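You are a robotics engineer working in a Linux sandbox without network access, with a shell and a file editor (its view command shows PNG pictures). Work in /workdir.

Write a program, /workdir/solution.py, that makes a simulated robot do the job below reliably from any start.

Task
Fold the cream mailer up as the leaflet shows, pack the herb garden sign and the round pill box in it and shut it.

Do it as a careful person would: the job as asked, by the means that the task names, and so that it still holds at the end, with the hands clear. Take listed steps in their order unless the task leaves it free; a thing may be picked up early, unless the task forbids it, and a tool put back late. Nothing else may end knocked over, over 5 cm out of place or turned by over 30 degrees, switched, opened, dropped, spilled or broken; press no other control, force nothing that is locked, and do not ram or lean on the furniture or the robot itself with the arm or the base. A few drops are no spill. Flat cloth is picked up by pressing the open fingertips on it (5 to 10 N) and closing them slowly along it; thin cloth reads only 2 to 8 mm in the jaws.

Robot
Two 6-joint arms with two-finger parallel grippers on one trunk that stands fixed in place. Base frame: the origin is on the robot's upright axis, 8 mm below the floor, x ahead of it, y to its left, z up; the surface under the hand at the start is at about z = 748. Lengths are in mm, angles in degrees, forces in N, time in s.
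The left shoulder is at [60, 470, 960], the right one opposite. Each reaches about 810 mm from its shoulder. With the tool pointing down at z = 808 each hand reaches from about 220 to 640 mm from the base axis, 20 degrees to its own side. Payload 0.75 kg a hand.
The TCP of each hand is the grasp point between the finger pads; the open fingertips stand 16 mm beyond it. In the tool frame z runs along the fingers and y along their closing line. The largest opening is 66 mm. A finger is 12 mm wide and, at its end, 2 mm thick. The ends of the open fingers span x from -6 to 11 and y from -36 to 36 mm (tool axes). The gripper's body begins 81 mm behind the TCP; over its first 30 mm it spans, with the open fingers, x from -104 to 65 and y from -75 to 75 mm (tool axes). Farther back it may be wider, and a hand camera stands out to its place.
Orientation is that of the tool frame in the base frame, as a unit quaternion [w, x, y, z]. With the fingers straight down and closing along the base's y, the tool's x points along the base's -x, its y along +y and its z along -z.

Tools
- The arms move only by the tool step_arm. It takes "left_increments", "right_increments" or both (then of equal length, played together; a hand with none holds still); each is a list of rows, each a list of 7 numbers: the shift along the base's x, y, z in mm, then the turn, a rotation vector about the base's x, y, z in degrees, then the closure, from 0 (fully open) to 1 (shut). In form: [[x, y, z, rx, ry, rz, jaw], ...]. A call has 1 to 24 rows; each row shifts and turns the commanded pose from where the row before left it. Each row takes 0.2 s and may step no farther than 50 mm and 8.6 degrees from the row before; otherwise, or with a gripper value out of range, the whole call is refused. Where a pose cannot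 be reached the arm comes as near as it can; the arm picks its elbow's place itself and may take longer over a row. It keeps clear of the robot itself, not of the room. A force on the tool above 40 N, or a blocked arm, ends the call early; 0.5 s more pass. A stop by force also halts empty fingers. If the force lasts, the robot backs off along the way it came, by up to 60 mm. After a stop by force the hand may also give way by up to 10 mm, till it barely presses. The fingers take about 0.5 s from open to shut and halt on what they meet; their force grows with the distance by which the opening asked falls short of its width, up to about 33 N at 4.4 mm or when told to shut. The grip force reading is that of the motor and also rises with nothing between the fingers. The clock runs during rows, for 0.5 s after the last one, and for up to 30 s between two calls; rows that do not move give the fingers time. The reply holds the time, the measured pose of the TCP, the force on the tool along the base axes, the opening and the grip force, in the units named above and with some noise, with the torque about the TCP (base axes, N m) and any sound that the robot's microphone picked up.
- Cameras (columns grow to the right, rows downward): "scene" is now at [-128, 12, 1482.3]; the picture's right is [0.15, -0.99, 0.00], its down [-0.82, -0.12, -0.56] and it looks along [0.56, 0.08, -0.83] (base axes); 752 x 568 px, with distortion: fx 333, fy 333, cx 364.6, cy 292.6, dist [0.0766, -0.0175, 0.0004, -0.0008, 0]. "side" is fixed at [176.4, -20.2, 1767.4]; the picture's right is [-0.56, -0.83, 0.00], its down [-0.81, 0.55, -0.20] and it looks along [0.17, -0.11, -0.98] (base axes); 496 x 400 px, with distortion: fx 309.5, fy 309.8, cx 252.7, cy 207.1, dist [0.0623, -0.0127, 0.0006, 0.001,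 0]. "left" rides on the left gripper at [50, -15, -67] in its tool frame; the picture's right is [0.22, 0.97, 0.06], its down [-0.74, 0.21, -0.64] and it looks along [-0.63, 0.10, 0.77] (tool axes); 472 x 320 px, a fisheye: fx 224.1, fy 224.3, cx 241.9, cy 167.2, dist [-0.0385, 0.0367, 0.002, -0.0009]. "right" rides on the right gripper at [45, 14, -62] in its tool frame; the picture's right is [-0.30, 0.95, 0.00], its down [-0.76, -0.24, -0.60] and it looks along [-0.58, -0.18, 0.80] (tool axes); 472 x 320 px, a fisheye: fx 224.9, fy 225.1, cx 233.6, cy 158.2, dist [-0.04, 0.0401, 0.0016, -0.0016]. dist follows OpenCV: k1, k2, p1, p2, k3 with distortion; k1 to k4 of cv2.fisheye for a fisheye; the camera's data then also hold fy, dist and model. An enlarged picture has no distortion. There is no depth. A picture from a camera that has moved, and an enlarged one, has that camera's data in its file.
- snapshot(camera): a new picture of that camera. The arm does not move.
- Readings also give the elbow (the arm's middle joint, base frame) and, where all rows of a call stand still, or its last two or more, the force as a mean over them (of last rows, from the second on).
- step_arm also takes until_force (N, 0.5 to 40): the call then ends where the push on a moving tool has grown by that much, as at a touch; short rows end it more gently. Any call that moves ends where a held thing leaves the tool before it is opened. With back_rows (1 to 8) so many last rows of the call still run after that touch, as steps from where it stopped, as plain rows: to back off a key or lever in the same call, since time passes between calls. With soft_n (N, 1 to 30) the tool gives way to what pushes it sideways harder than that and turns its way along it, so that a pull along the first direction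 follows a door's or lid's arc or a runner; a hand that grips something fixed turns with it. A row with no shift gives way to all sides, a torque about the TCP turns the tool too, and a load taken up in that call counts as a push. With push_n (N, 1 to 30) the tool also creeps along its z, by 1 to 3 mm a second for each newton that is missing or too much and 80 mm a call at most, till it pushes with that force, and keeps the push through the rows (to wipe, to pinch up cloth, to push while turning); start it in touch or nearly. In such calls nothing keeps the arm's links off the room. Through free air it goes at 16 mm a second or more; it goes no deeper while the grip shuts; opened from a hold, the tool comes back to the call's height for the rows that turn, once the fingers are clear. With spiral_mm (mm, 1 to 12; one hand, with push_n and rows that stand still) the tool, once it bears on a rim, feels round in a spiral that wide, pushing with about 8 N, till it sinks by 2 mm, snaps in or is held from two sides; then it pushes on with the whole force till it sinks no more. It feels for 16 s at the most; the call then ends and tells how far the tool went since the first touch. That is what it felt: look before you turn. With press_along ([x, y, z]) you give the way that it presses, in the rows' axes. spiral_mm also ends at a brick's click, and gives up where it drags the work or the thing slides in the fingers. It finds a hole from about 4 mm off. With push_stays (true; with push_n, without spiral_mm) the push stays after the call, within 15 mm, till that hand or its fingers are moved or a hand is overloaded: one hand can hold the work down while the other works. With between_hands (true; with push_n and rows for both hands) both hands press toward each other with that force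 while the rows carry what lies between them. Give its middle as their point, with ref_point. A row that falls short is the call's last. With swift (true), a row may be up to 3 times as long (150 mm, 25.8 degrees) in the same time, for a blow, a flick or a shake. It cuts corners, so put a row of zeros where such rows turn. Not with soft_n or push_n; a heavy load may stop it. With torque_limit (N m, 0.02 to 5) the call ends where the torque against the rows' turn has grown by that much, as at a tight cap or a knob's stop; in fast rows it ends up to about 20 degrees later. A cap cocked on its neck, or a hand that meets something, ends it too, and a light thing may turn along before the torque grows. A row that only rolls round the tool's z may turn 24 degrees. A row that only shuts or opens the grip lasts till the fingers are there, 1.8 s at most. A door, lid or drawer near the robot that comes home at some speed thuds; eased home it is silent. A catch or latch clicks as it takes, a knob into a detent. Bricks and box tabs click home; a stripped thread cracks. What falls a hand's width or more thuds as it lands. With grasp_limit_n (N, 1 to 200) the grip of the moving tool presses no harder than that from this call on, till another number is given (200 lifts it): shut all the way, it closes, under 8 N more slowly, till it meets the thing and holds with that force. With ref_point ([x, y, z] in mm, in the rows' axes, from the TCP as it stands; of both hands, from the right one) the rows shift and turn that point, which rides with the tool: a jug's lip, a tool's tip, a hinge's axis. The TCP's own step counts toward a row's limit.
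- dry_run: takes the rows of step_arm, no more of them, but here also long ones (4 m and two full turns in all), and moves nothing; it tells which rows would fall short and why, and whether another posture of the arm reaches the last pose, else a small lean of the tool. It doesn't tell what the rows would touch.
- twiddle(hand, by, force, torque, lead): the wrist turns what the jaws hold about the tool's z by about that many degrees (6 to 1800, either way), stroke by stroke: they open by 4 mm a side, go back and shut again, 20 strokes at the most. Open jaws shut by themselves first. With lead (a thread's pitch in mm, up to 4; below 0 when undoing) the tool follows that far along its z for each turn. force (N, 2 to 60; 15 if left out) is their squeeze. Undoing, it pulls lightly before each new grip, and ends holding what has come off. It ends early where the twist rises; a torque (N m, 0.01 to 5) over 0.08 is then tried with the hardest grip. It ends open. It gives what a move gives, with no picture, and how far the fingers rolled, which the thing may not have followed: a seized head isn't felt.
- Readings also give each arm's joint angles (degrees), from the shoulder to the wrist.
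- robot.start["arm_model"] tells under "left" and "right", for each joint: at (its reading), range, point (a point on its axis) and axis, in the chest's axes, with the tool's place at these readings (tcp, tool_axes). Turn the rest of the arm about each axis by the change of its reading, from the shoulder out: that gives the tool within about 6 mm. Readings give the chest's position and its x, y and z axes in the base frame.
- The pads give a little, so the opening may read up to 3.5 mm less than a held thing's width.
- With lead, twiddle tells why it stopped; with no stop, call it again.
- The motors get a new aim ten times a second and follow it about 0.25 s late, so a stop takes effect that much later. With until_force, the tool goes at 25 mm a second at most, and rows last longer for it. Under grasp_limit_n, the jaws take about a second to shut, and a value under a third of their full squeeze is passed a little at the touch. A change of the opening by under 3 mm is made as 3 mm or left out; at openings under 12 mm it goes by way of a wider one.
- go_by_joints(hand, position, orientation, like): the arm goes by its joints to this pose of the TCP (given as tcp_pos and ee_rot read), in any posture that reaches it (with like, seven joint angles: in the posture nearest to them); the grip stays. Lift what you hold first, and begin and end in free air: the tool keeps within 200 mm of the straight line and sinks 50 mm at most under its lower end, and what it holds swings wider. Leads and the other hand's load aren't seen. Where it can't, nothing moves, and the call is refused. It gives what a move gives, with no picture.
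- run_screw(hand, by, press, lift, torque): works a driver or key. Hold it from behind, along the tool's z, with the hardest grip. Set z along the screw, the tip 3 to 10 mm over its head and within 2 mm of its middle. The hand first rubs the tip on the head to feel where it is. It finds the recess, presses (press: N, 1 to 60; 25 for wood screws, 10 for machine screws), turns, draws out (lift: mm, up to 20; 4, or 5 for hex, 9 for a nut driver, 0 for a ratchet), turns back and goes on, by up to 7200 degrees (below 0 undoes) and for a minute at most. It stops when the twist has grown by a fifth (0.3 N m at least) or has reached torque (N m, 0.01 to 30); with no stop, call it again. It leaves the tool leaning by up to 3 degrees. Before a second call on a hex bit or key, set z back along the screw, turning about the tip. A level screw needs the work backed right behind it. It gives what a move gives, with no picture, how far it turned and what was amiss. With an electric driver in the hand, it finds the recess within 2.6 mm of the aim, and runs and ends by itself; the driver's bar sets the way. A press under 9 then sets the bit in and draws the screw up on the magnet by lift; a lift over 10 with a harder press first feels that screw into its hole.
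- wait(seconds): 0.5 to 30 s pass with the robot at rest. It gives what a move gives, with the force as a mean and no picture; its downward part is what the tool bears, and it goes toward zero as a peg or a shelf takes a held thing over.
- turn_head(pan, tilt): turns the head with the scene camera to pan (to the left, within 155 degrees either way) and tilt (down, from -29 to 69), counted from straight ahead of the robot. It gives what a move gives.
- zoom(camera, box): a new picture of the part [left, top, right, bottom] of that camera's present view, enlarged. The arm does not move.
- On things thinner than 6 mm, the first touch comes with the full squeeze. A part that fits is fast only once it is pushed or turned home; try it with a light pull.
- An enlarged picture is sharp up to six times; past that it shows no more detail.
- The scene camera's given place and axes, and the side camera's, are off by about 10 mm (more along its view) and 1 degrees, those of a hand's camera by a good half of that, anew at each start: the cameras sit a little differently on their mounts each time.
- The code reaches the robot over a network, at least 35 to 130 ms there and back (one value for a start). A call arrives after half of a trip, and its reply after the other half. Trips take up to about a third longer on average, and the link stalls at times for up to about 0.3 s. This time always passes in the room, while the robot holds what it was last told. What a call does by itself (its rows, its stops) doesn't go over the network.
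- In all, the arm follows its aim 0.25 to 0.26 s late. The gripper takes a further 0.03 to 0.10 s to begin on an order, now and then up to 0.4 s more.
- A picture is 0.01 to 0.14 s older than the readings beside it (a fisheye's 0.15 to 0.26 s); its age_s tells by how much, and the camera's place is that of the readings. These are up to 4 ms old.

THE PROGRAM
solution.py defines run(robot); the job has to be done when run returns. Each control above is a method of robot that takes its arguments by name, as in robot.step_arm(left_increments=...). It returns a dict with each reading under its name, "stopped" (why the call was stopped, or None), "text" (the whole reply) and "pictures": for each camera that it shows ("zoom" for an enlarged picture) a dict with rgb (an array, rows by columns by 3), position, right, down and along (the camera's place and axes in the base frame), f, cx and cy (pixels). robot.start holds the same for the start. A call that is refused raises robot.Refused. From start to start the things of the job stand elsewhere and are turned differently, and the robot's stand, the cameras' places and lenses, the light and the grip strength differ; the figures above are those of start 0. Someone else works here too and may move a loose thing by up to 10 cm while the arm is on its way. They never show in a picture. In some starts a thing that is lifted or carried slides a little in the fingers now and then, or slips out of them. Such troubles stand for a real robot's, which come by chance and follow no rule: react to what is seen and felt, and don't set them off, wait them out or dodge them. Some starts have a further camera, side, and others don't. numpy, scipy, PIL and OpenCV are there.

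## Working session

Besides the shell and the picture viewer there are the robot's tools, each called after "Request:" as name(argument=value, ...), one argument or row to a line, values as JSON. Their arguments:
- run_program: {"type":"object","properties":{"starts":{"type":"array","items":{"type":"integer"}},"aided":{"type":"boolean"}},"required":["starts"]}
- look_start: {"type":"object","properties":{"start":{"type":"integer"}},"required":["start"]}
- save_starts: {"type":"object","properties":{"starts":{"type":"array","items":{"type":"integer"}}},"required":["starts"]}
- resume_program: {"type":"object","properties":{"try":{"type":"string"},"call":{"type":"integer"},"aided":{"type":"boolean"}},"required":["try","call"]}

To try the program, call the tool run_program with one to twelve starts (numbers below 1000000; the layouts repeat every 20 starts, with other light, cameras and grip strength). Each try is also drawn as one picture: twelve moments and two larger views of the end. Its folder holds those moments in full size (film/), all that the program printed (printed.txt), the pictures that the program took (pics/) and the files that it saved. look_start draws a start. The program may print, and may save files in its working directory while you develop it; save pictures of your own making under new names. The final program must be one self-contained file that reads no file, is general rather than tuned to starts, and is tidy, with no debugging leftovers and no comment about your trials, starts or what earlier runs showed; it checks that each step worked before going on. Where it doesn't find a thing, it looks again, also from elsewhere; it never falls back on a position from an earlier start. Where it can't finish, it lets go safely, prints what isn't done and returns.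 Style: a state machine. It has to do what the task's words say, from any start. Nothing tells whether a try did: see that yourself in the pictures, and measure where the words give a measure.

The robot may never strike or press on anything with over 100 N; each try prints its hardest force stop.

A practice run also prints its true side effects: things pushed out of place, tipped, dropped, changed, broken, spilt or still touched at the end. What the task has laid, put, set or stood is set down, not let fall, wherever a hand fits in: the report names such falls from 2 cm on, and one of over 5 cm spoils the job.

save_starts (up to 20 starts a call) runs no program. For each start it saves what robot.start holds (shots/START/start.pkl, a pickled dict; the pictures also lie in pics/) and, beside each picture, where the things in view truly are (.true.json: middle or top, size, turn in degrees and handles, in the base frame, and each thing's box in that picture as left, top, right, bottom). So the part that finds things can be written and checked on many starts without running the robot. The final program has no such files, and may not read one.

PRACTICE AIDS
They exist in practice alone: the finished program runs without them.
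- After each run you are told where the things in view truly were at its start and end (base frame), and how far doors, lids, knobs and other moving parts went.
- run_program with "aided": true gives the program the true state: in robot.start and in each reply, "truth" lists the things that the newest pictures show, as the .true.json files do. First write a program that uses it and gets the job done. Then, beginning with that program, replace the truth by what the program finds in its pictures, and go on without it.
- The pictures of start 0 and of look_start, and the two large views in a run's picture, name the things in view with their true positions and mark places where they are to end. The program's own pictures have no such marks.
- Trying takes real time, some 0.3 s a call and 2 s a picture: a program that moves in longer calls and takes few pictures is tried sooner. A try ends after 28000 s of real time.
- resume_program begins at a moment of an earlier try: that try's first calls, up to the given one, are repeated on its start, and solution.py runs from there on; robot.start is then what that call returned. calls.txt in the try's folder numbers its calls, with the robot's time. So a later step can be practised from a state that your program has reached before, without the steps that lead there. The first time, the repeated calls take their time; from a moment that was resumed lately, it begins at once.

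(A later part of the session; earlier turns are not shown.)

```bash
cd /workdir && cat src/fold.py
```

```text
# ----------------------------------------------------------------------------
# Folding. Card springs back by about half, so a flap that has to stay is
# folded far past its place.
# ----------------------------------------------------------------------------


def slide(hands, way, table):
    """Drag the card over the table along a way of (origin, yaw), with a fingertip of each hand."""
    rig, mailer, R = hands[0].rig, hands[0].mailer, lean(100, 35, 90)
    spots = [(0, -150), (35, -150), (35, -110), (-35, -150)]
    if mailer.angles["back"] < 3:
        spots += [(85, -108), (170, -100)]

    def finger(hand, spot, place, height=0.0, force=NO_FORCE):
        return hand.about(Mailer(*place).to_room(hand.mirror @ vec(*spot, CARD + 3))).at(EZ * height, R, force=force)

    def strain(hand, spot):
        ends = [finger(hand, spot, place)[:2] for place in (way[0], way[-1])]
        return sum(max(0, 275 - p[0], arm_joints(hand.name, p, R)[1] - 570, 20 - depth_in(table.top, p)) for p, R in ends)

    chosen = {hand: min(spots, key=lambda spot: strain(hand, spot)) for hand in hands}
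    rig.move({hand.name: [finger(hand, spot, way[0], z) for z in (60, 10)] for hand, spot in chosen.items()}, free=True)
    rig.move({hand.name: [finger(hand, spot, way[0], 0, -EZ * 5)] for hand, spot in chosen.items()}, 4)
    rig.move({hand.name: [finger(hand, spot, place, 0, -EZ * 5) for place in way] for hand, spot in chosen.items()}, 12)
    mailer.origin, mailer.yaw = way[-1]
    rig.move({hand.name: hand.way_home(60) for hand in hands}, 40)


def scoop(hand, holder, edge, outward, hinge, axis, R, pad, rest, top, preload, moment):
    """Lift a flat edge by friction: a fingertip on the table presses against it and follows it round its crease."""
    edge, outward, hinge = vec(*edge, 1), vec(*outward, 0), vec(*hinge, 1)
    lift = moment / np.linalg.norm(np.cross(edge - hinge, axis))

    def lifted(a, push=0.0, off=0.0):
        swing = turn(axis, a)
        force = swing @ (EZ * lift * min(1, a / 10) - outward * push) if push else NO_FORCE
        return hand.at(hinge + swing @ (edge + outward * off - hinge), R, OPEN, pad, force)

    before = edge + outward * 9
    hand.go(hand.at(before + EZ * 70, R, OPEN, pad), hand.at(before + EZ * 12, R, OPEN, pad), free=True)
    hand.go(hand.at(before, R, OPEN, pad, -EZ * 2), hand.at(edge, R, OPEN, pad, -EZ * 2), speed=4)
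    brace = vec(outward[0], -outward[1], 0) * preload * 0.7
    hand.rig.move({holder.name: [holder.here(force=brace - EZ * 22)],
                   hand.name: [hand.at(edge, R, OPEN, pad, -outward * preload - EZ * 2)] * 2})
    hand.go(*[lifted(a, preload) for a in steps(0, top, 9)], speed=20)
    hand.rig.peek('lift')
    hand.rig.move({holder.name: [holder.here(force=-EZ * 20)],
                   hand.name: [lifted(a, preload / 2) for a in steps(top, top / 2, 4)] + [lifted(top / 2, off=18)]}, 15)


def hold_for_lid(left):
    left.press(-28, 22, lean(90, 42, 90))


def start_back_wall(left, right):
    scoop(right, left, (204, -103), (0.94, -0.34), (54, -103), -EY, lean(160, 6, 70), -1, 0, 52, 7, 240)
    right.home()


def behind_lid(right, a, r, y, push=0.0, tilt=50):
    return right.at((54 + r * cosd(a), y, r * sind(a)), lean(95, tilt, 90), force=push * vec(-sind(a), 0, cosd(a)))


def lift_lid(right, top):
    """Go under the tuck flap's corner and carry it round the back wall's crease."""
    corner = on_panel("tuck", 236, -72, **right.mailer.angles)
    rest = atan2d(corner[2], corner[0] - 54)
    entry = max(2.0, rest - 10)
    tilt = np.interp(entry, (2, 10), (44, 50))
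    right.go(right.at((200, -190, 130), lean(95, tilt, 90)), behind_lid(right, entry + 4, 184, -150, tilt=tilt),
             behind_lid(right, entry + 2, 184, -95, tilt=tilt), free=True)
    right.go(behind_lid(right, entry, 184, -84, tilt=tilt), behind_lid(right, entry, 184, -64, tilt=tilt),
             behind_lid(right, entry + 6, 182, -50), speed=8)
    right.rig.peek('under')
    right.go(*[behind_lid(right, a, 180, -50) for a in steps(entry + 6, top, 10)], speed=20)


def leave_lid(right, top, rest):
    right.go(*[behind_lid(right, a, 180, -52) for a in steps(top, rest - 12, 5)], behind_lid(right, rest - 12, 190, -170), speed=25)
    right.home()


def raise_back_wall(left, right):
    lift_lid(right, 98)
    right.rig.peek('up')
    leave_lid(right, 98, 42)


def set_back_wall(left, right):
    left.go(left.here(), left.here((-10, -30, 40)))
    left.press(0, -175, lean(100, 35, 100), above=40)
    lift_lid(right, 100)
    over = [behind_lid(right, 110, 165, -50), behind_lid(right, 120, 145, -48), behind_lid(right, 130, 125, -45, 2)]
    right.go(*over, speed=20)
    right.rig.peek('over')
    right.go(behind_lid(right, 133, 90, -30, 2, 35), behind_lid(right, 135, 64, -15, 4, 35), speed=15)
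    right.go(right.at((4, -15, 37), lean(95, 35, 90), force=(-4.5, 0, -13)), speed=6)
    right.rig.peek('press')
    right.go(behind_lid(right, 135, 60, -15, 2, 35),
             behind_lid(right, 133, 90, -30, 0, 35), *over[::-1], speed=18)
    leave_lid(right, 110, 78)


def start_front_wall(left, right):
    left.press(-15, -70, lean(84, 40, 84), 58)
    scoop(right, left, (-115, 22), (-1, 0), (-54, 22), EY, lean(60, 15, 90), 1, 0, 40, 11, 200)
    right.go(right.here(EZ * 30))


def raise_front_wall(left, right):
    def under(a, r, push=0.0):
        R = lean(np.interp(a, (50, 110), (20, 5)), np.interp(a, (50, 110), (18, 23)), np.interp(a, (70, 130), (90, 115)))
        way = min(a + 12, 160) if a > 120 else a
        return right.at((-54 - r * cosd(a), 55, 2 + r * sind(a)), R, 33, 1, push * vec(sind(way), 0, cosd(way)))

    def at_edge(a, push=0.0, off=0.0):
        point = (-54 - 61 * cosd(a) + 3 - off, 55, max(1, 61 * sind(a) - 10))
        return right.at(point, lean(20, 18, 90), 33, 1, push * vec(1, 0, 0.4))

    rest = right.mailer.angles["front"]
    left.go(left.here(), left.here((0, -25, 20)))
    left.press(12, -152, lean(90, 38, 90), above=20)
    right.go(right.at((-124, 55, 50), lean(20, 18, 90), 33, 1), right.at((-124, 55, 12), lean(20, 18, 90), 33, 1), speed=12, free=True)
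    right.go(at_edge(rest, off=12), at_edge(rest), at_edge(rest + 4, 5), *[at_edge(a, 5) for a in steps(rest + 4, 70, 5)], speed=8)
    right.rig.peek('edge')
    right.go(*[under(a, 51, 4) for a in steps(70, 135, 6)], speed=12)
    right.rig.peek('over')
    right.go(under(147, 53, 14), speed=6)
    right.rig.peek('press')
    right.go(*[under(a, 50) for a in steps(147, 70, 7)], right.at((-85, 50, 110), lean(20, 18, 90), 33, 1), speed=15)
    right.home()


# For each ear: its angle, the hand's lean (bearing, tilt) and the opening of the jaws.
EAR_WAYS = {"back": ((-40, 95, 40, 56), (45, 90, 40, 56), (90, 80, 28, 56), (120, 62, 17, 50), (165, 25, 14, 40)),
            "front": ((-40, 85, 40, 0), (45, 90, 38, 0), (90, 100, 27, 0), (120, 125, 20, 0), (165, 150, 14, 0))}


def fold_ear(hand, wall):
    """Sweep an ear round its crease with one fingertip, low down so that its wall does not tip."""
    ways = np.array(EAR_WAYS[wall], float).T
    x = {"back": 66, "front": -66}[wall]

    def finger(point, a):
        toward, tilt, gap = (np.interp(a, ways[0], w) for w in ways[1:])
        return hand.at(point, lean(toward, tilt, 90), gap, -1)

    def behind(a):
        ear = "right %s ear" % wall
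        return finger(on_panel(ear, x, -121, -3, **{wall: hand.mailer.angles[wall], ear: a}), a)

    outside = vec(x * 1.35, -122, 12)
    hand.go(finger(outside + (0, -70, 50), -40), finger(outside + (0, -25, 4), -40), free=True)
    hand.go(finger(outside, -40), *[behind(a) for a in steps(-15, 90, 7)], speed=10)
    hand.rig.peek(wall + ' ear')
    hand.go(*[behind(a) for a in steps(90, 170, 7)], speed=10)
    hand.rig.peek(wall + ' ear')
    hand.go(*[behind(a) for a in steps(170, 65, 7)], finger((x / 2.5, -160, 50), 45), speed=18)


ACROSS = lean(0, 17, 180)


def hold_floor(hand):
    """Press on the floor with one finger, the jaws astride this hand's own side wall."""
    spot = vec(3, -60, CARD + 1)
    hand.go(hand.at((-30, -150, 120), ACROSS, OPEN, -1), hand.at(spot + EZ * 95, ACROSS, OPEN, -1),
            hand.at(spot + EZ * 12, ACROSS, OPEN, -1), free=True)
    hand.go(hand.at(spot, ACROSS, OPEN, -1), hand.at(spot, ACROSS, OPEN, -1, -EZ * 20), speed=5)


def leave_box(hand):
    x, y, _ = hand.tip()
    gap = OPEN * (1 - hand.arm.jaw)
    hand.go(hand.here(), hand.here(EZ * 20), hand.at((x - 3, y, 95), ACROSS, gap), hand.at((-25, -200, 130), ACROSS, gap))
    hand.home()


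def start_side(hand, holder):
    R, preload = lean(90, 6, 180), 7
    hand.go(hand.at((0, -224, 80), R, OPEN, 1), hand.at((0, -224, 13), R, OPEN, 1), free=True)
    hand.go(hand.at((0, -222, 1), R, OPEN, 1, -EZ * 2), hand.at((0, -213.7, 1), R, OPEN, 1, -EZ * 2), speed=4)
    hand.rig.move({holder.name: [holder.here(force=(0, preload / 2, -20))],
                   hand.name: [hand.at((0, -213.7, 1), R, OPEN, 1, (0, preload, -2))]})
    hand.go(*[hand.at((0, y, z), R, OPEN, 1, (0, preload * share, 1.5)) for y, z, share in (
        (-213, 8, 1), (-211, 17, 1), (-207, 27, 1), (-200, 37, 0.8), (-191, 46, 0.6), (-180, 53, 0.5))])
    hand.rig.peek('lift')
    hand.rig.move({holder.name: [holder.here(force=-EZ * 20)],
                   hand.name: [hand.at((0, y, z), R, OPEN, 1) for y, z in ((-195, 46), (-207, 35), (-225, 30), (-230, 70))]}, 15)


def behind_side(hand, a, r, R, push=0.0):
    return hand.at((0, -88.2 - r * cosd(a), MID + r * sind(a)), R, force=push * vec(0, sind(a), cosd(a)))


def raise_side(hand):
    R = lean(90, 42, 90)
    hand.go(hand.at((0, -250, 70), R), hand.at((0, -230, 12), R), free=True)
    hand.go(hand.at((0, -217, 4), R), hand.at((0, -198, 4), R),
            *[behind_side(hand, a, r, R, 1) for a, r in ((8, 105), (16, 98), (25, 88), (35, 75), (48, 60))], speed=8)
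    hand.rig.peek('under')
    hand.go(*[behind_side(hand, a, 54, R, 2.5) for a in steps(48, 88, 5)], speed=10)
    hand.rig.peek('raise')
    hand.go(*[behind_side(hand, a, 56, R) for a in steps(88, 40, 3)], hand.at((0, -190, 45), R), speed=20)


def crease_top(hand):
    """Bend the stiff crease on top of the outer wall, with the strip beyond it clamped in the jaws."""
    def at_crease(a, tilt, gap, back=0.0, out=0.0):
        R = turn(EX, tilt) @ lean(0, 8, 180)
        point = on_panel("right outer", -15, -149.2, MID, right_outer=a) - R[:, 2] * back
        return hand.at(point, R, gap, force=out * vec(0, -sind(a), -cosd(a)))

    rest = hand.mailer.angles[hand.name + " outer"]
    hand.go(hand.here((0, -20, 30)), at_crease(rest, 15, OPEN, 85), at_crease(rest, 15, OPEN, 10), free=True)
    hand.go(at_crease(rest + 5, 15, 45), at_crease(65, 15, 14), speed=8)
    hand.go(at_crease(72, 15, 0), at_crease(72, 15, 0))
    hand.rig.peek('clamp')
    hand.go(*[at_crease(a, tilt, 0, back, 2.5) for a, tilt, back in steps(vec(72, 15, 0), vec(5, -12, 1.5), 10)])
    hand.rig.peek('crease')
    hand.go(*[at_crease(a, tilt, 0, 1.5) for a, tilt in steps(vec(5, -12), vec(40, 0), 5)])
    hand.go(at_crease(40, 0, 40, 2), at_crease(40, 0, 40, 2), at_crease(40, 5, 40, 80))


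def right_walls(hand):
    """Pull the front and back walls upright by pressing on the sloping edges of both ears."""
    R = lean(90, 52, 90)

    def on_ears(wall, force=0.0, rise=0.0):
        x, y, z = on_panel("right back ear", 105.3, -119.7, MID, back=wall, right_back_ear=88)
        return hand.at((0, y + 14, z - 5 + rise), R, min(OPEN, 2 * x - 16), force=-EZ * force)

    hand.go(hand.at((0, -130, 110), R, OPEN), on_ears(66, rise=22), free=True)
    hand.go(on_ears(66), on_ears(66, 7), on_ears(66, 7), speed=6)
    hand.rig.peek('ears')
    hand.go(*[on_ears(wall, 7 + (wall - 68) / 5) for wall in steps(68, 91, 8)])
    hand.rig.peek('ears')


def astride(hand, outer, inner, inward=0.0, down=0.0):
    """A waypoint with one fingertip outside the side wall and one inside, each given as (y, z)."""
    (y, z), (dy, dz) = np.add(outer, inner) / 2, np.subtract(inner, outer)
    R = turn(EX, atan2d(dz, dy)) @ lean(0, np.interp(y, (-140, -100), (8, 15)), 180)
    return hand.at((np.interp(z, (20, 50), (-3, -8)), y, z), R, min(OPEN, np.hypot(dy, dz)), force=(0, inward, -down))


def roll_side(hand):
    """The outer finger stands the outer wall up while the inner finger rolls the inner wall down."""
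    hand.go(astride(hand, (-225, 110), (-161, 126)), astride(hand, (-223, 68), (-159, 85)), free=True)
    hand.go(astride(hand, (-163, 58), (-100, 76), 1), astride(hand, (-133, 46), (-70, 65), 1.5), speed=10)
    hand.rig.peek('raise')
    hand.go(astride(hand, (-116, 47), (-58, 65), 2), astride(hand, (-102, 50), (-52, 64), 2),
            astride(hand, (-89, 52), (-48, 60), 2.5, 1), speed=7)
    hand.rig.peek('over')
    hand.go(astride(hand, (-89, 40), (-50, 40), 1, 2), astride(hand, (-90, 17), (-56, 17)), speed=7)
    hand.rig.peek('low')
    hand.go(*[astride(hand, (-90, z), (y, z)) for y, z in steps(vec(-56, 17), vec(-82, 23), 7)],
            astride(hand, (-86, 23), (-86, 23)), grasp_limit_n=24)
    hand.rig.peek('pinch')
    hand.go(astride(hand, (-86, 23), (-86, 23)), astride(hand, (-86, 16), (-86, 16), 0, 10), speed=4, grasp_limit_n=10)
    hand.rig.peek('press')
    hand.go(*[astride(hand, (-99, z), (-73, z)) for z in (20, 20, 80)], speed=15, grasp_limit_n=200)
    press_ridge(hand)


def press_ridge(hand, force=20):
    def over(z, down=0.0):
        return hand.at((-4, -84, z), lean(25, 19, 180), 4, force=-EZ * down)

    hand.go(over(90), over(76), free=True)
    hand.go(over(65), over(63, force), speed=5)
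    hand.rig.peek('ridge')


def hold_front(hand, y, tilt):
    """Clamp the front wall and bear down on it."""
    def finger(x, z, gap, aside=0.0, force=0.0):
        return hand.at((x, y - aside, z), lean(90, tilt, 90), gap, -1, -EZ * force)

    hand.go(finger(-60, 120, OPEN, y + 200), finger(-65, 90, OPEN, 20), finger(-44, 75, OPEN), free=True)
    hand.go(finger(-44, 47, OPEN), *[finger(x, 47, gap) for x, gap in steps(vec(-44, OPEN), vec(-54, 0), 6)], finger(-54, 47, 0),
            finger(-54, 47, 0, force=18), speed=12)


def leave_front(hand):
    hand.go(hand.here(), hand.here(gap=30), hand.here(-EX * 8, 50), hand.here(-EX * 22, OPEN), hand.here((-22, 0, 30), OPEN),
            hand.here((-50, -30, 45), OPEN), hand.at((-80, -250, 150), lean(90, 20, 90), OPEN))


def fold_tuck(hand, top=122):
    """Clamp the tuck flap's end and twist it about its crease."""
    lid = hand.mailer.angles["lid"]

    def grip(a, gap=0.0, out=0.0):
        point = on_panel("tuck", 256, -50 - out, MID, back=90, lid=lid, tuck=a)
        return hand.at(point, turn(-EY, lid + a) @ lean(90, 82, -90), gap)

    turning = [hand.at((10, -260, 200), lean(90, tilt, yaw), 50) for tilt, yaw in ((40, 45), (60, -20))]
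    hand.go(*turning, grip(0, 50, 130), grip(0, 50, 40), free=True)
    hand.go(grip(0, 50), grip(0, 15), grip(0), grip(0), speed=15)
    hand.rig.peek('clamp')
    hand.go(*[grip(a) for a in steps(0, top, 18)])
    hand.rig.peek('tuck')
    hand.go(*[grip(a) for a in steps(top, 68, 8)], grip(68, 25), grip(68, 25), grip(68, 25, 110), turning[0])
    hand.home()


def fold_wing(hand):
    """Sweep a wing round with the near finger, then squeeze it flat against the lid, the far finger behind the lid."""
    R, lid = lean(90, 62, 90), hand.mailer.angles["lid"]

    def behind(a, push=0.0):
        point = on_panel("right wing", 170, -117, -3, back=90, lid=lid, right_wing=a)
        return hand.at(point, R, OPEN, 1, push * vec(-cosd(a), sind(a), 0))

    def squeeze(gap):
        return hand.at(on_panel("lid", 170, -50, 4, back=90, lid=lid), R, gap)

    hand.go(hand.at((75, -200, 135), R, OPEN, 1), hand.at((75, -140, 118), R, OPEN, 1), free=True)
    hand.go(behind(-25), *[behind(a, 1.5) for a in steps(-10, 50, 5)], speed=10)
    hand.rig.peek('wing')
    hand.go(*[behind(a, 1.5) for a in steps(50, 130, 7)], speed=10)
    hand.rig.peek('wing')
    hand.go(*[squeeze(gap) for gap in steps(OPEN, 7, 6)], squeeze(7))
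    hand.rig.peek('squeeze')
    hand.go(squeeze(35), squeeze(OPEN), *[behind(a) for a in steps(135, 75, 4)], hand.at((15, -190, 130), R, OPEN, 1), speed=18)
    hand.home()


def shut_lid(hand):
    """The near finger keeps the tuck flap bent while the far finger brings the lid down."""
    def roof(lid, tuck, force=0.0, off=0.0, y=-12):
        swing = turn(EY, 60 - max(lid, 20))
        point = on_panel("tuck", 252, y, -1 - off, back=90, lid=lid, tuck=tuck) + swing @ EZ * 3
        return hand.at(point, swing @ lean(90, 48, 90), 62, 1, force * swing @ vec(0.5, 0, -0.85))

    def on_lid(lid, s, force):
        point = on_panel("lid", 115 + s, -10, -3, back=90, lid=lid)
        return hand.at(point, lean(90, 48, 90), OPEN, -1, -EZ * force)

    lid, tuck = hand.mailer.angles["lid"], hand.mailer.angles["tuck"]
    hand.go(roof(lid, tuck, 0, 25, -170), roof(lid, tuck, 0, 25), roof(lid, tuck, 0, 12), free=True)
    hand.go(*[roof(*state) for state in steps(vec(lid, tuck, 0), vec(20, 112, 5), 6)], speed=8)
    hand.rig.peek('roof')
    hand.go(*[roof(a, 114, 5) for a in steps(20, 54, 8)], speed=10)
    hand.rig.peek('entry')
    hand.go(*[roof(*state, 5) for state in steps(vec(54, 114), vec(67, 108), 5)], speed=10)
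    hand.rig.peek('in')
    hand.go(on_lid(70, 56, 6), *[on_lid(a, 58, 8) for a in steps(70, 90, 6)], speed=6)
    hand.rig.peek('down')
    hand.go(hand.here(), hand.here(EZ * 40))
    hand.home()
```

```bash
cd /workdir && cat src/survey.py src/things.py src/carry.py
```

```text
# ----------------------------------------------------------------------------
# The cameras, and their calibration and the arms' against the flat blank.
# ----------------------------------------------------------------------------

WORK_PLACE = vec(350, 0, 742)
WORK_AREA = np.array([(x, y, WORK_PLACE[2]) for x in (230, 760) for y in (-540, 540)])


class Eyes:
    def __init__(self, rig):
        self.rig = rig
        rig.call("turn_head", pan=0, tilt=55)
        self.scene = Camera(rig.call("snapshot", camera="scene")["pictures"]["scene"])

    def view(self, points, margin=0.0):
        """An enlarged picture from the head that holds these points."""
        pixels = self.scene.project(np.vstack([points + margin * way for way in (EX, -EX, EY, -EY)]))
        whole = vec(*self.scene.rgb.shape[1::-1])
        half = whole / 2 * np.clip((np.ptp(pixels, axis=0) / whole).max(), 1 / 6, 1)
        middle = np.clip((pixels.min(0) + pixels.max(0)) / 2, half, whole - half)
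        reply = self.rig.call("zoom", camera="scene", box=[*(middle - half).tolist(), *(middle + half).tolist()])
        picture = Picture(reply["pictures"]["zoom"])
        picture.p, picture.R = self.scene.p, self.scene.R
        return picture

    def from_hand(self, arm):
        picture = Picture(self.rig.call("snapshot", camera=arm.hand)["pictures"][arm.hand])
        picture.p, picture.R = arm.camera_place(*arm.pose)
        return picture


# The fingertips' place and the hand's lean for each calibration picture.
CALIBRATION_POSES = (((0, -230, 150), (90, 10, 90)), ((-40, -130, 120), (90, 10, 0)), ((0, -200, 80), (90, 20, 60)),
                     ((-40, -120, 55), (60, 10, 10)), ((130, -140, 55), (120, 15, 70)), ((20, -110, 70), (90, 48, 90)),
                     ((0, -230, 55), (90, 35, 100)), ((-50, -150, 50), (60, 12, 110)), ((70, -210, 50), (90, 6, 170)),
                     ((90, -110, 50), (0, 17, 180)))
# How far off they may be: the camera's mount, the joints' zeros, the shoulder's place, the joints' flex.
ARM_SPREAD = np.repeat([6, 0.6, 3, 2, 0.6], [3, 3, 6, 3, 6])
BLANK_SPREAD = vec(30, 30, 20, 3)
Sighting = namedtuple("Sighting", "arm read statics p R")


def solve_arms(arms, mailer, sightings, mounts_known=False):
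    """Fit the arms' errors and the blank's place to where the hands' cameras stood in the blank's frame."""
    place = np.r_[mailer.origin, mailer.yaw]

    def misfits(x):
        mailer.origin, (mailer.yaw,) = np.split(place + x[:4] * BLANK_SPREAD, [3])
        for arm, own in zip(arms, x[4:].reshape(2, -1)):
            shift, spin, arm.offsets, arm.shift, flex = np.split(own * ARM_SPREAD, [3, 6, 12, 15])
            arm.flex = JOINT_FLEX_PER_NM + flex
            if not mounts_known:
                arm.mount = arm.given_mount[0] + shift, from_rotvec(spin) @ arm.given_mount[1]
        axes, rows = mailer.axes, [x]
        for seen in sightings:
            p, R = seen.arm.camera_place(*seen.arm.to_true(*seen.read, seen.statics))
            rows += [mailer.origin + axes @ (seen.p + 100 * seen.R[:, 2]) - p - 100 * R[:, 2], 3 * rotvec(axes @ seen.R @ R.T)]
        return np.concatenate(rows)

    x = np.zeros(4 + 2 * len(ARM_SPREAD))
    for _ in range(3):
        rest = misfits(x)
        slopes = np.column_stack([(misfits(x + nudge) - rest) * 100 for nudge in np.eye(len(x)) / 100])
        x = x - np.linalg.lstsq(slopes, rest, rcond=None)[0]
    return abs(misfits(x)[len(x):]).reshape(-1, 6).max(1)


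def calibrate(rig, eyes, mailer):
    scene = mailer.to_own(eyes.scene.p), mailer.axes.T @ eyes.scene.R
    arms, sightings, shots = list(rig.arms.values()), [], {name: [] for name in HANDS}

    def solve(**options):
        while (misfits := solve_arms(arms, mailer, sightings, **options)).max(initial=0) > 3:
            rig.note('drop', misfits.max())
            del sightings[np.argmax(misfits)]
        eyes.scene.p, eyes.scene.R = mailer.to_room(scene[0]), mailer.axes @ scene[1]
        for arm in arms:
            arm.aim = arm.pose
        return misfits

    for point, way in CALIBRATION_POSES:
        place = Mailer((WORK_PLACE[0], np.clip(mailer.origin[1] / 3, -40, 40), mailer.origin[2]))
        rig.move({name: [Hand(rig, place, name).at(point, lean(*way), OPEN)] * 2 for name in HANDS}, 40)
        for arm in arms:
            picture = eyes.from_hand(arm)
            shots[arm.hand].append(picture)
            if fit_camera(picture, mailer) > 60:
                sightings.append(Sighting(arm, arm.read, arm_statics(arm.hand, *arm.read), mailer.to_own(picture.p), mailer.axes.T @ picture.R))
        solve()
    for arm in arms:
        steady = Picture({**shots[arm.hand][0].data, "rgb": np.percentile([shot.rgb for shot in shots[arm.hand]], 85, axis=0)})
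        steady.p, steady.R = arm.mount
        if fit_fingers(steady) < 24 or sum(seen.arm is arm for seen in sightings) < 7:
            raise Trouble("the %s hand's camera does not see enough to calibrate the arm" % arm.hand)
        rig.note(arm.hand, steady.p - arm.mount[0])
        arm.mount = steady.p, steady.R
    rig.note('calibrated', solve(mounts_known=True), mailer.origin, mailer.yaw)


# ----------------------------------------------------------------------------
# The table and the things to be packed.
# ----------------------------------------------------------------------------

CELL = 4
ITEM_HEIGHT = 16.5


def level_grid(low, high, z):
    x, y = np.mgrid[low[0]:high[0]:CELL, low[1]:high[1]:CELL]
    return np.dstack([x, y, np.full(x.shape, float(z))])


def hull(points):
    return cv2.convexHull(np.float32(points[:, :2]))


def depth_in(polygon, point):
    """How far a point lies inside a polygon; negative outside."""
    return cv2.pointPolygonTest(polygon, (float(point[0]), float(point[1])), True)


class Item:
    """A flat lilac-grey thing whose outline is a rectangle with round corners."""

    def __init__(self, name, length, width, corner):
        self.name, self.length, self.width, self.is_round = name, length, width, length == width
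        self.origin, self.yaw, self.size, self.packed = None, 0.0, 1.0, False
        outline = [((length / 2 - corner) * np.sign(cosd(a)) + corner * cosd(a), (width / 2 - corner) * np.sign(sind(a)) + corner * sind(a))
                   for a in (np.arange(6, 360, 12) if self.is_round else (1, 89, 91, 179, 181, 269, 271, 359))]
        self.rim, self.normals = np.split(edge_samples(np.array(outline), 7.0) * (1, 1, 0, 1, 1, 0), 2, 1)

    def outline(self):
        return self.origin + self.size * self.rim @ turn(EZ, -self.yaw)

    def silhouette(self, eye, origin, yaw, size=1.0):
        points, normals = origin + size * self.rim @ turn(EZ, -yaw), self.normals @ turn(EZ, -yaw)
        return points + EZ * ITEM_HEIGHT * (((points - eye) * normals).sum(-1, keepdims=True) > 0), normals

    def find(self, picture, places, enough):
        """Look for the item at these places; `enough` is the share of its outline that has to show."""
        lilac = (0.25 * picture.red + 0.75 * picture.blue - picture.green) / 0.1
        places = places[picture.shows(picture.project(places))]
        if len(places) < 2:
            return False
        scale = picture.scale(places.mean(0))
        soft = blur(lilac, 1.5 * scale)
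        ring = np.array([(cosd(a), sind(a), 0) for a in range(0, 360, 45)])
        within, around = (picture.sample(soft, picture.project(places[:, None] + EZ * ITEM_HEIGHT / 2 + ring * r)) for r in (15, 50))
        places = places[np.argsort(np.median(around, 1) - np.percentile(within, 25, axis=1))[:600]]

        def score(yaw):
            points, normals = self.silhouette(picture.p, places[:, None], yaw)
            inner, outer = (picture.sample(soft, picture.project(points + normals * d)) for d in (-5, 5))
            return np.tanh(inner - outer).mean(1)

        yaws = [0] if self.is_round else np.arange(0, 180, 7.5)
        scores = np.array([score(yaw) for yaw in yaws])
        i, j = np.unravel_index(np.argmax(scores), scores.shape)
        self.debug = round(float(scores[i, j]), 2)
        if scores[i, j] < enough:
            return False

        def changed(x):
            return places[j] + (x[0], x[1], 0), yaws[i] + x[2], 1 + x[3] / 100

        points, normals = self.silhouette(picture.p, places[j], yaws[i])
        x, _, _ = picture.fit([3 * blur(lilac, 1.2)] * 2, np.zeros(len(points), bool),
                              lambda x: picture.project(self.silhouette(picture.p, *changed(x))[0] * (1, 1, 0) + points * EZ),
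                              picture.project(points + normals) - picture.project(points),
                              (5, 5, 0.01 if self.is_round else 5, 6), np.maximum(2, vec(6, 4, 2) * picture.scale(places[j])))
        self.origin, self.yaw, self.size = changed(x)
        return True


class Table:
    """The top's outline, and what stands on it behind the mailer."""

    def __init__(self, picture, mailer, items):
        grid = level_grid((200, -560), (860, 560), mailer.origin[2])
        green = picture.sample(blur(picture.green - picture.red, 1), picture.project(grid))
        bare = cv2.morphologyEx(np.uint8(green > np.percentile(green, 75) - 0.1), cv2.MORPH_OPEN, disc(5))
        parts, _ = ndimage.label(bare)
        self.top = hull(grid[parts == 1 + np.argmax(np.bincount(parts.ravel())[1:])])
        loose = [hull(np.vstack(mailer.corners()))] + [hull(item.outline()) for item in items if item.origin is not None]
        taken = cv2.morphologyEx(1 - bare, cv2.MORPH_OPEN, disc(7)) > 0
        self.obstacles = np.array([(9999, 0, 0)] + [point for point in grid[taken & (grid[..., 0] > 500)] if depth_in(self.top, point) > 12
                                                    and all(depth_in(thing, point) < -25 for thing in loose)])

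    def clearance(self, points):
        return np.linalg.norm(self.obstacles[:, None, :2] - points[:, :2], axis=-1).min()


# ----------------------------------------------------------------------------
# Carrying the items.
# ----------------------------------------------------------------------------

HAND_CORNERS = np.array([(x, s * y, z) for x, y, z in ((-21, 76, -78), (30, 76, -78), (-120, 22, -93), (-120, 22, -140), (72, 32, -56))
                         for s in (1, -1)], float)
SLAB_EDGE, SLAB_TOP = 165, 833
GRIP_HEIGHT = 5.0


def awkwardness(hand, point, R, table):
    """By how much a grasp comes too near the arm's limits, the robot's slab, the box or the leaflet."""
    p, R, *_ = hand.about(point).at(EZ * GRIP_HEIGHT, R)
    q, reach = arm_joints(hand.name, p, R)
    corners, card = p + HAND_CORNERS @ R.T, np.vstack(hand.mailer.corners())
    standing = card[card[:, 2] > hand.mailer.origin[2] + 50]
    excess = [reach - 565, 22 - q[4], abs(q[3]) - 100, abs(q[5]) - 160, 30 - table.clearance(corners),
              20 + np.minimum(SLAB_EDGE - corners[:, 0], SLAB_TOP - corners[:, 2]).max()]
    if len(standing):
        excess.append(25 + max(depth_in(hull(standing), corner) for corner in corners))
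    return np.maximum(excess, 0).sum()


def best_grasp(hand, item, table):
    """The jaws close across the item; the hand leans as it has to in the box, if it can."""
    first, step = (0, 20) if item.is_round else (wrap(-SIDE[hand.name] * item.yaw, 180), 180)
    ways = [(yaw + 180, tilt, yaw) for yaw in np.arange(first - 180, 260, step) if yaw > -70 for tilt in (16, 6, -5)]
    return lean(*min(ways, key=lambda way: awkwardness(hand, item.origin, lean(*way), table) + (16 - way[1]) / 3 + abs(way[2] - 110) / 100))


def find_from_hand(eyes, hand, item, middle, span, enough=0.72):
    found = item.find(eyes.from_hand(hand.arm), level_grid(middle - span, middle + span, middle[2]).reshape(-1, 3), enough)
    hand.rig.note(item.name, found, item.debug, item.origin, item.yaw, item.size)
    return found


def check_hold(hand, item):
    hand.rig.note('hold', hand.arm.width, item.width * item.size)
    if abs(hand.arm.width - item.width) > 12:
        raise Trouble("the %s is not in the fingers" % item.name)


def take(eyes, hand, item, table):
    """Come down on the item by stages, looking at it before each."""
    R, heights = best_grasp(hand, item, table), [130, 65]
    for _ in range(8):
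        spot, yaw = hand.about(item.origin), item.yaw
        spot.go(*[spot.at(EZ * z, R, OPEN) for z in heights + heights[-1:]], free=True)
        if not find_from_hand(eyes, hand, item, item.origin, 130):
            item.origin = None
            raise Trouble("the %s is not where it was seen" % item.name)
        off, twist = np.linalg.norm(item.origin - spot.mailer.origin), wrap(item.yaw - yaw, 180)
        if off > 15 or abs(twist) > 10:
            hand.home()
            R, heights = best_grasp(hand, item, table), [130, 65]
            continue
        R = turn(EZ, -SIDE[hand.name] * twist) @ R
        if heights[-1] < 40 and off < 4:
            break
        heights = [45, 30]
    else:
        raise Trouble("the %s does not stay in its place" % item.name)
    spot = hand.about(item.origin)
    spot.go(spot.at(EZ * 23, R, OPEN), spot.at(EZ * GRIP_HEIGHT, R, OPEN), speed=6)
    hand.rig.note('down', spot.tip())
    if spot.tip()[2] > GRIP_HEIGHT + 6:
        raise Trouble("a finger came down on the %s" % item.name)
    spot.go(spot.here(gap=0), spot.here(gap=0), grasp_limit_n=16)
    check_hold(hand, item)
    spot.go(spot.here(EZ * 25), speed=10)
    check_hold(hand, item)
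    return R


def release(hand):
    gap = min(OPEN, hand.arm.width + 10)
    hand.go(hand.here(gap=gap), hand.here(gap=gap), grasp_limit_n=200)


def set_aside(hand, item, R, point):
    spot = hand.about(point)
    spot.go(spot.at(EZ * (GRIP_HEIGHT + 25), R), speed=20)
    check_hold(hand, item)
    spot.go(spot.at(EZ * GRIP_HEIGHT, R), speed=6)
    release(hand)
    item.origin = point


def put_in_box(eyes, hand, item, y, floor):
    """Set the held item down in the box, and see that it lies there."""
    mailer, R = hand.mailer, turn(EX, y / 5) @ ACROSS
    hand.go(hand.at((-30, -150, 125), ACROSS), hand.at((-3, y, 95), ACROSS), free=True)
    check_hold(hand, item)
    held, x = mailer.to_room(hand.mirror @ hand.tip() - EZ * GRIP_HEIGHT), 0.0
    if find_from_hand(eyes, hand, item, held, 24, 0.5):
        slid, play = (item.origin - held) @ mailer.axes[:, 0], 45 - item.length * item.size / 2
        x = np.clip(np.clip(slid, -play, play) - slid, -10, 10)
    hand.go(hand.at((x, y * 0.75, 70), R), hand.at((x, y, floor + GRIP_HEIGHT + 2), R), speed=10)
    hand.rig.peek('placed')
    release(hand)
    gap = OPEN * (1 - hand.arm.jaw)
    hand.go(hand.at((0, y * 0.75, 70), R, gap), hand.at((-5, y / 2, 95), ACROSS, OPEN), hand.at((-5, y / 2, 95), ACROSS, OPEN), speed=15)


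def lies_in_box(eyes, hand, item):
    """Look into the box from above."""
    mailer = hand.mailer
    if not find_from_hand(eyes, hand, item, mailer.origin + EZ * CARD, 70, 0.6):
        return False
    return (abs(mailer.to_own(item.outline())[:, :2]) < (59, 88)).all()
```

```bash
cd /workdir && cat src/job.py src/dev.py
```

```text
# ----------------------------------------------------------------------------
# The job. Each state looks, does what is left of its step, checks it and names
# the next state; after a trouble the hands let go and the state begins anew.
# ----------------------------------------------------------------------------

# Where the hands pass low over the table, in the mailer's frame.
ROOM_FOR_LID = np.array([(200, -250, 0), (262, -250, 0), (262, -70, 0), (150, -125, 0)])
ROOM_FOR_WALLS = np.array([(x, s * y, 0) for x, y in ((-150, 100), (-120, 225), (-38, 335), (12, 335), (110, 185), (135, 130))
                           for s in (1, -1)])
# The right fingertips' place over the table, and the hand's lean, for looking round with the hands' cameras.
LOOKOUTS = (((330, -330, 170), (180, 10, 0)), ((330, -300, 170), (0, 12, 170)), ((400, -180, 170), (90, 5, 90)))


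class Job:
    def __init__(self, rig):
        self.rig, self.mailer = rig, Mailer(WORK_PLACE)
        self.hands = self.left, self.right = [Hand(rig, self.mailer, name) for name in HANDS]
        self.items = [Item("herb garden sign", 79, 46, 6), Item("round pill box", 51, 51, 25.5)]
        self.eyes = self.table = None
        self.creased, self.locked = set(), set()

    # Looking

    def look(self, *changed):
        """Find the mailer again, and how far these creases are folded now."""
        mailer = self.mailer
        origin, yaw, angles = mailer.origin, mailer.yaw, dict(mailer.angles)
        for span in (20, 140):
            seen = np.vstack(mailer.corners() + [mailer.to_room([(130, 0, 210)])])
            share = track(self.eyes.view(seen, span), mailer, changed, span)
            self.rig.compare(changed, share)
            if share > 0.4:
                return [mailer.angles[name] for name in changed]
            mailer.origin, mailer.yaw = origin, yaw
            mailer.angles.update(angles)
        raise Trouble("the mailer is not seen well")

    def check(self, crease, least, *others):
        if self.look(crease, *others)[0] < least:
            raise Trouble("the crease of the %s panel stands at only %.0f degrees" % (crease, self.mailer.angles[crease]))

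    def both_to(self, point, way):
        table = EZ * self.mailer.origin[2]
        self.rig.move({hand.name: [hand.about(table).at(point, lean(*way), OPEN)] * 2 for hand in self.hands}, 40)

    def views(self):
        """Pictures of the table: the head's, and then, as long as more are wanted, the hands'."""
        self.both_to((290, -400, 240), (90, 10, 90))
        self.eyes = self.eyes or Eyes(self.rig)
        yield self.eyes.view(WORK_AREA)
        for lookout in LOOKOUTS:
            self.hands_home()
            self.both_to(*lookout)
            for hand in self.hands:
                yield self.eyes.from_hand(hand.arm)

    def find_items(self):
        missing = [item for item in self.items if not item.packed]
        places = level_grid((170, -540), (660, 540), self.mailer.origin[2]).reshape(-1, 3)
        overview = None
        for picture in self.views():
            overview = overview or picture
            for item in list(missing):
                if item.find(picture, places, 0.75):
                    missing.remove(item)
                    places = places[np.linalg.norm(places - item.origin, axis=1) > 40]
                self.rig.note(item.name, item.debug, item.origin, item.yaw)
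            if not missing:
                break
        self.hands_home()
        if missing:
            raise Trouble("the %s is not to be seen" % missing[0].name)
        self.table = self.table or Table(overview, self.mailer, self.items)

    # Moving

    def hands_home(self):
        self.rig.move({hand.name: hand.way_home(100) for hand in self.hands}, 40)

    def let_go(self):
        for hand in sorted(self.hands, key=lambda hand: np.linalg.norm(hand.arm.push)):
            hand.arm.restart()
            gap = min(OPEN, hand.arm.width + 20)
            hand.go(hand.here(gap=gap), hand.here(gap=gap), grasp_limit_n=200)
            hand.home(100)

    def hand_for(self, item):
        return self.left if item.origin[1] > -10 else self.right

    def way_to(self, x, y, yaw):
        """Places for the mailer from here to there, each drawn back as far as it has to be from the leaflet."""
        mailer, way = self.mailer, []
        outline = mailer.to_own(np.vstack(mailer.corners()))
        if mailer.angles["back"] < 30:
            outline = np.vstack([outline, (273, 0, 0)])
        for x, y, yaw in np.linspace((*mailer.origin[:2], mailer.yaw), (x, y, yaw), 9):
            place = Mailer((x, y, mailer.origin[2]), yaw)
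            while way and place.origin[0] > x - 80 and self.table.clearance(place.to_room(outline)) < 18:
                place.origin[0] -= 4
            way.append((place.origin, yaw))
        return way

    def wall_place(self):
        """Where the walls are folded: far enough out for a fingertip to stand on the table before the front wall."""
        x = next((x for x in range(385, 415, 5) if min(depth_in(self.table.top, (x - 135, y)) for y in (-15, 30)) > 0), 415)
        return x, -30, 0

    def clear_away(self, areas):
        """Set the items aside that lie in these areas. Tells whether there was one."""
        def room_at(point):
            return -max(depth_in(area, point) for area in areas)

        in_the_way = [item for item in self.items if min(map(room_at, item.outline())) < 8]
        for item in in_the_way:
            hand = self.hand_for(item)
            R = take(self.eyes, hand, item, self.table)
            outline = (item.outline() - item.origin)[::3]
            other, = (thing.origin for thing in self.items if thing is not item)

            def cost(spot):
                room = min(min(room_at(spot + corner), depth_in(self.table.top, spot + corner)) for corner in outline)
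                room = min(room, np.linalg.norm(spot - other) - 90, self.table.clearance(spot[None]) - 70)
                return 20 * (max(0, 25 - room) + awkwardness(hand, spot, R, self.table)) + np.linalg.norm(spot - item.origin)

            spots = [vec(x, y * SIDE[hand.name], self.mailer.origin[2]) for x in range(280, 560, 15) for y in range(200, 480, 15)]
            spot = min(spots, key=cost)
            self.rig.note('aside', spot, cost(spot))
            set_aside(hand, item, R, spot)
            hand.home(100)
        return bool(in_the_way)

    def bring_to(self, goal, room=()):
        """Slide the mailer to a place, with the items out of its way and out of the room that the hands need."""
        mailer = self.mailer
        for _ in range(6):
            self.find_items()
            self.look()
            way, (x, y, _) = self.way_to(*goal), self.wall_place()
            card = mailer.to_own(np.vstack(mailer.corners()))
            areas = [Mailer(*place).to_room(card[card[:, 2] < 25]) for place in way]
            areas += [ROOM_FOR_WALLS + (x, y, 0)] + [Mailer(*way[-1]).to_room(area) for area in room]
            if self.clear_away([hull(area) for area in areas]):
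                continue
            if np.linalg.norm(way[-1][0] - mailer.origin) < 12 and abs(way[-1][1] - mailer.yaw) < 4:
                return
            slide(self.hands, way, self.table)
        raise Trouble("the mailer does not slide to its place")

    # States

    def survey(self):
        mailer = self.mailer
        for picture in self.views():
            mailer.origin, mailer.yaw = WORK_PLACE, 0.0
            search_mailer(picture, mailer, 240, 180, 12)
            search_mailer(picture, mailer, 16, 6, 4)
            if fit_mailer(picture, mailer) > 0.3:
                break
        else:
            raise Trouble("the flat mailer is not to be seen")
        self.hands_home()
        picture = self.eyes.view(np.vstack(mailer.corners()), 30)
        track(picture, mailer, (), 40)
        fit_camera(picture, mailer)
        self.eyes.scene.p, self.eyes.scene.R = picture.p, picture.R
        calibrate(self.rig, self.eyes, mailer)
        self.hands_home()
        corners = np.vstack(mailer.corners())
        self.look()
        if abs(np.vstack(mailer.corners()) - corners).max() > 4:
            raise Trouble("the mailer was moved while the arms were calibrated on it")
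        return self.align

    def align(self):
        self.bring_to((355, -20, -15), [ROOM_FOR_LID])
        return self.back_wall

    def back_wall(self):
        left, right = self.hands
        if self.look("back")[0] < 25:
            hold_for_lid(left)
            if self.mailer.angles["back"] < 3:
                start_back_wall(left, right)
                self.check("back", 3, "lid", "right wing")
            raise_back_wall(left, right)
            self.check("back", 25, "lid")
        set_back_wall(left, right)
        left.home()
        self.check("back", 62, "lid")
        return self.centre

    def centre(self):
        self.bring_to(self.wall_place())
        return self.front_wall

    def front_wall(self):
        left, right = self.hands
        if self.look("front")[0] < 6:
            start_front_wall(left, right)
            self.check("front", 6)
        raise_front_wall(left, right)
        left.home()
        self.check("front", 62)
        return self.ears

    def ears(self):
        for hand, holder in (self.hands[::-1], self.hands):
            ears = ["%s %s ear" % (hand.name, wall) for wall in ("back", "front")]
            if min(self.look(*ears)) > 78:
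                continue
            holder.press(0, -118, lean(90, 40, 90))
            self.look()
            for wall, ear in zip(("back", "front"), ears):
                if self.mailer.angles[ear] < 78:
                    fold_ear(hand, wall)
                    self.check(ear, 78)
            self.hands_home()
        return self.right_side

    def side_wall(self, hand, holder):
        outer, top, inner = ("%s %s" % (hand.name, panel) for panel in ("outer", "top", "inner"))
        angles = self.mailer.angles
        self.look(outer, inner)
        if self.locked:
            holder.go(holder.at((-30, -150, 120), ACROSS))
            press_ridge(holder)
        elif top not in self.creased:
            hold_floor(holder)
        self.look()
        if angles[outer] < 25:
            if angles[inner] + 2 * angles[outer] < 10:
                start_side(hand, holder)
                self.look(outer, inner)
                if angles[inner] + 2 * angles[outer] < 10:
                    raise Trouble("the %s side flap still lies flat" % hand.name)
            raise_side(hand)
            self.check(outer, 25, inner)
        if top not in self.creased:
            crease_top(hand)
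            self.check(outer, 20, top)
            self.check(top, 35)
            self.creased.add(top)
            if not self.locked:
                leave_box(holder)
        if not self.locked:
            self.look()
            right_walls(holder)
            self.look("front", "back")
        del self.rig.heard[:]
        roll_side(hand)
        self.rig.note(self.rig.heard)
        leave_box(hand)
        if self.locked:
            leave_box(holder)
        else:
            holder.go(holder.here(), holder.here((0, -20, 40)))
            holder.home()
        before = angles[top], angles[inner]
        self.mailer.angles.update({outer: 90, top: 82, inner: 98})
        self.look("front", "back", outer)
        if self.mailer.angles[outer] < 84 or "click" not in self.rig.heard:
            self.mailer.angles[top], self.mailer.angles[inner] = before
            raise Trouble("the %s side wall's tabs have not clicked home" % hand.name)
        self.locked.add(hand.name)

    def right_side(self):
        self.side_wall(self.right, self.left)
        return self.left_side

    def left_side(self):
        self.side_wall(self.left, self.right)
        return self.pack

    def pack(self):
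        self.find_items()
        for item in self.items:
            if item.packed:
                continue
            hand = self.hand_for(item)
            take(self.eyes, hand, item, self.table)
            hand.home(100)
            self.look()
            others = [(hand.mirror @ self.mailer.to_own(other.origin))[1] for other in self.items if other.packed]
            y = 31 if others and others[0] < 0 else -31
            put_in_box(self.eyes, hand, item, y, CARD + ITEM_HEIGHT * any(abs(other - y) < 42 for other in others))
            item.packed = lies_in_box(self.eyes, hand, item)
            leave_box(hand)
            if not item.packed:
                raise Trouble("the %s is not seen in the box" % item.name)
        return self.flaps

    def flaps(self):
        if self.look("tuck")[0] < 50:
            hold_front(self.left, -22, 45)
            self.look()
            fold_tuck(self.right)
            leave_front(self.left)
            self.check("tuck", 50)
        for hand, holder in (self.hands[::-1], self.hands):
            if self.look(hand.name + " wing")[0] < 84:
                hold_front(holder, 40, 32)
                self.look()
                fold_wing(hand)
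                leave_front(holder)
                self.check(hand.name + " wing", 84)
        return self.shut

    def shut(self):
        self.hands_home()
        self.look("lid", "tuck")
        shut_lid(self.right)
        self.mailer.angles.update({"lid": 90, "tuck": 90})
        self.look()
        return None

import pickle, time, json, builtins, traceback, os
np.set_printoptions(precision=1, suppress=True, linewidth=200)
def say(*a, **k):
    with open("out.txt", "a") as f: builtins.print(*a, file=f, **k)
ab = lambda n: n.replace('left ','L').replace('right ','R').replace('front ear','fear').replace('back ear','bear')
def freeze(o):
    if isinstance(o, (Arm, Mailer, Item, Table, Camera, Eyes)):
        d = {k: v for k, v in o.__dict__.items() if k not in ('rig', 'data')}
        if 'rgb' in d: d['rgb'] = np.zeros(d['rgb'].shape[:2] + (0,))
        if 'obstacles' in d: d['obstacles'] = d['obstacles'].astype(np.int16)
        return {'__': type(o).__name__, **freeze(d)}
    if isinstance(o, dict): return {k: freeze(v) for k, v in o.items()}
    if isinstance(o, list): return [freeze(v) for v in o]
    return o
def thaw(o):
    if isinstance(o, dict):
        d = {k: thaw(v) for k, v in o.items()}
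        if '__' not in d: return d
        c = globals()[d.pop('__')]; x = c.__new__(c); x.__dict__.update(d); return x
    return [thaw(v) for v in o] if isinstance(o, list) else o
class DevRig(Rig):
    def __init__(s, robot, state=None):
        s.T = {}; s.n = 0; s.t = 0; s.op = ''; s.shown = {}
        if state is None: Rig.__init__(s, robot)
        else: s.robot = robot; s.heard = []; s.arms = {h: thaw(state[h]) for h in HANDS}; s.n = state['n']; s.T = state['T']; s.shown = true_angles(s.T)
        s.job = job = Job(s); s.mailer = job.mailer
        if state:
            job.mailer.__dict__.update(state['mailer']); job.__dict__.update(thaw(state['job']))
            if job.eyes: job.eyes.rig = s
        s.truth(robot.start)
    def truth(s, r):
        s.fresh = []
        for t in r.get("truth") or []:
            n = t["name"].replace("cream mailer ", ""); s.T[n] = t; s.fresh.append(n)
    def call(s, name, **kw):
        try: r = Rig.call(s, name, **kw)
        except Exception as e: say('   !! refused', e); raise
        s.n += 1; s.truth(r)
        extra = [l for l in r["text"].split("\n") if not l.startswith(("t:", "left_", "right_", "chest", "head")) and "joints allow" not in l]
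        who = [f.name for f in traceback.extract_stack() if f.name not in ('move', 'go', 'call', 'view', 'peek')][-1]
        if extra and name == 'step_arm': say("   !!", s.n, who, [e[:110] for e in extra])
        s.t = r.get('t', s.t)
        P = {k: dict(p, rgb=cv2.imencode('.jpg', np.asarray(p['rgb']), [cv2.IMWRITE_JPEG_QUALITY, 97, cv2.IMWRITE_JPEG_SAMPLING_FACTOR, cv2.IMWRITE_JPEG_SAMPLING_FACTOR_444])[1]) for k, p in (r.get('pictures') or {}).items()}
        s.log(dict(r, pictures=P, call=name, args=kw, tag=s.op or who)); s.op = ''
        return r
    def log(s, rec):
        rec['n'] = s.n
        rec["state"] = dict(n=s.n, T=s.T, mailer=s.mailer.__dict__, **freeze(s.arms))
        rec["state"]['job'] = freeze({k: v for k, v in s.job.__dict__.items() if k not in ('rig', 'mailer', 'hands', 'left', 'right')})
        with open("log.pkl", "ab") as f: pickle.dump(rec, f)
    def note(s, *a): say('    .', s.n, *[round(float(x), 2) if isinstance(x, (float, np.floating)) else x for x in a])
    def mark(s, op):
        say('#', s.n, 't=%.0f' % s.t, op); s.log(dict(call='mark', tag=op))
    def move(s, paths, speed=30, free=False, **o):
        Rig.move(s, paths, speed, free, **o)
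        for h in paths:
            a = s.arms[h]; m = a.miss()[:3] @ s.mailer.axes
            if np.linalg.norm(m) > 9: say('   ', s.n, h[0], 'miss', m, 'F', a.force, 'w', a.width)
    def true_place(s):
        m = s.T.get("cream mailer")
        return 'off %s %.1f%s' % (s.mailer.to_own(np.array(m['centre']))[:2], wrap(m['yaw'] + 90 - s.mailer.yaw), ' TILT %s' % m['tilt'] if m.get('tilt') else '') if 'cream mailer' in s.fresh else ''
    def peek(s, tag=''):
        if not s.T or not PEEK: return
        s.op = tag; s.job.eyes.view(s.mailer.to_room([(-90, -190, 0), (-90, 190, 0), (130, 0, 130)]))
        new = {n: a for n, a in true_angles(s.T).items() if abs(a - s.shown.get(n, 0)) > 1.5}; s.shown.update(new)
        say("   ==", s.n, tag, s.true_place(), " ".join("%s=%.0f" % (ab(n), a) for n, a in new.items()))
    def compare(s, changed, share):
        A = true_angles({n: s.T[n] for n in s.fresh}); m = s.mailer; s.shown.update(A)
        say("   look", s.n, '%.2f' % share, m.origin[:2], '%.0f' % m.yaw, s.true_place(), " ".join("%s=%.0f%s" % (ab(n), a, '/%.0f' % A[n] if abs(a - A.get(n, a)) > 1.5 else '') for n, a in m.angles.items() if n in changed or abs(a - A.get(n, a)) > 5))
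PEEK = True
def run(robot):
    g = DevRig(robot, STATE); job = g.job; state = getattr(job, FIRST); fails = 0
    try:
        while state:
            g.mark(state.__name__)
            if state.__name__ == LAST: break
            try: state = state(); fails = 0
            except Trouble as e:
                say('TROUBLE', e); g.peek('trouble'); fails += 1; job.let_go()
                if fails >= TRIES: say('GIVE UP'); break
        else: g.mark('done')
    except Exception: say('CRASH', traceback.format_exc()[-700:])
```

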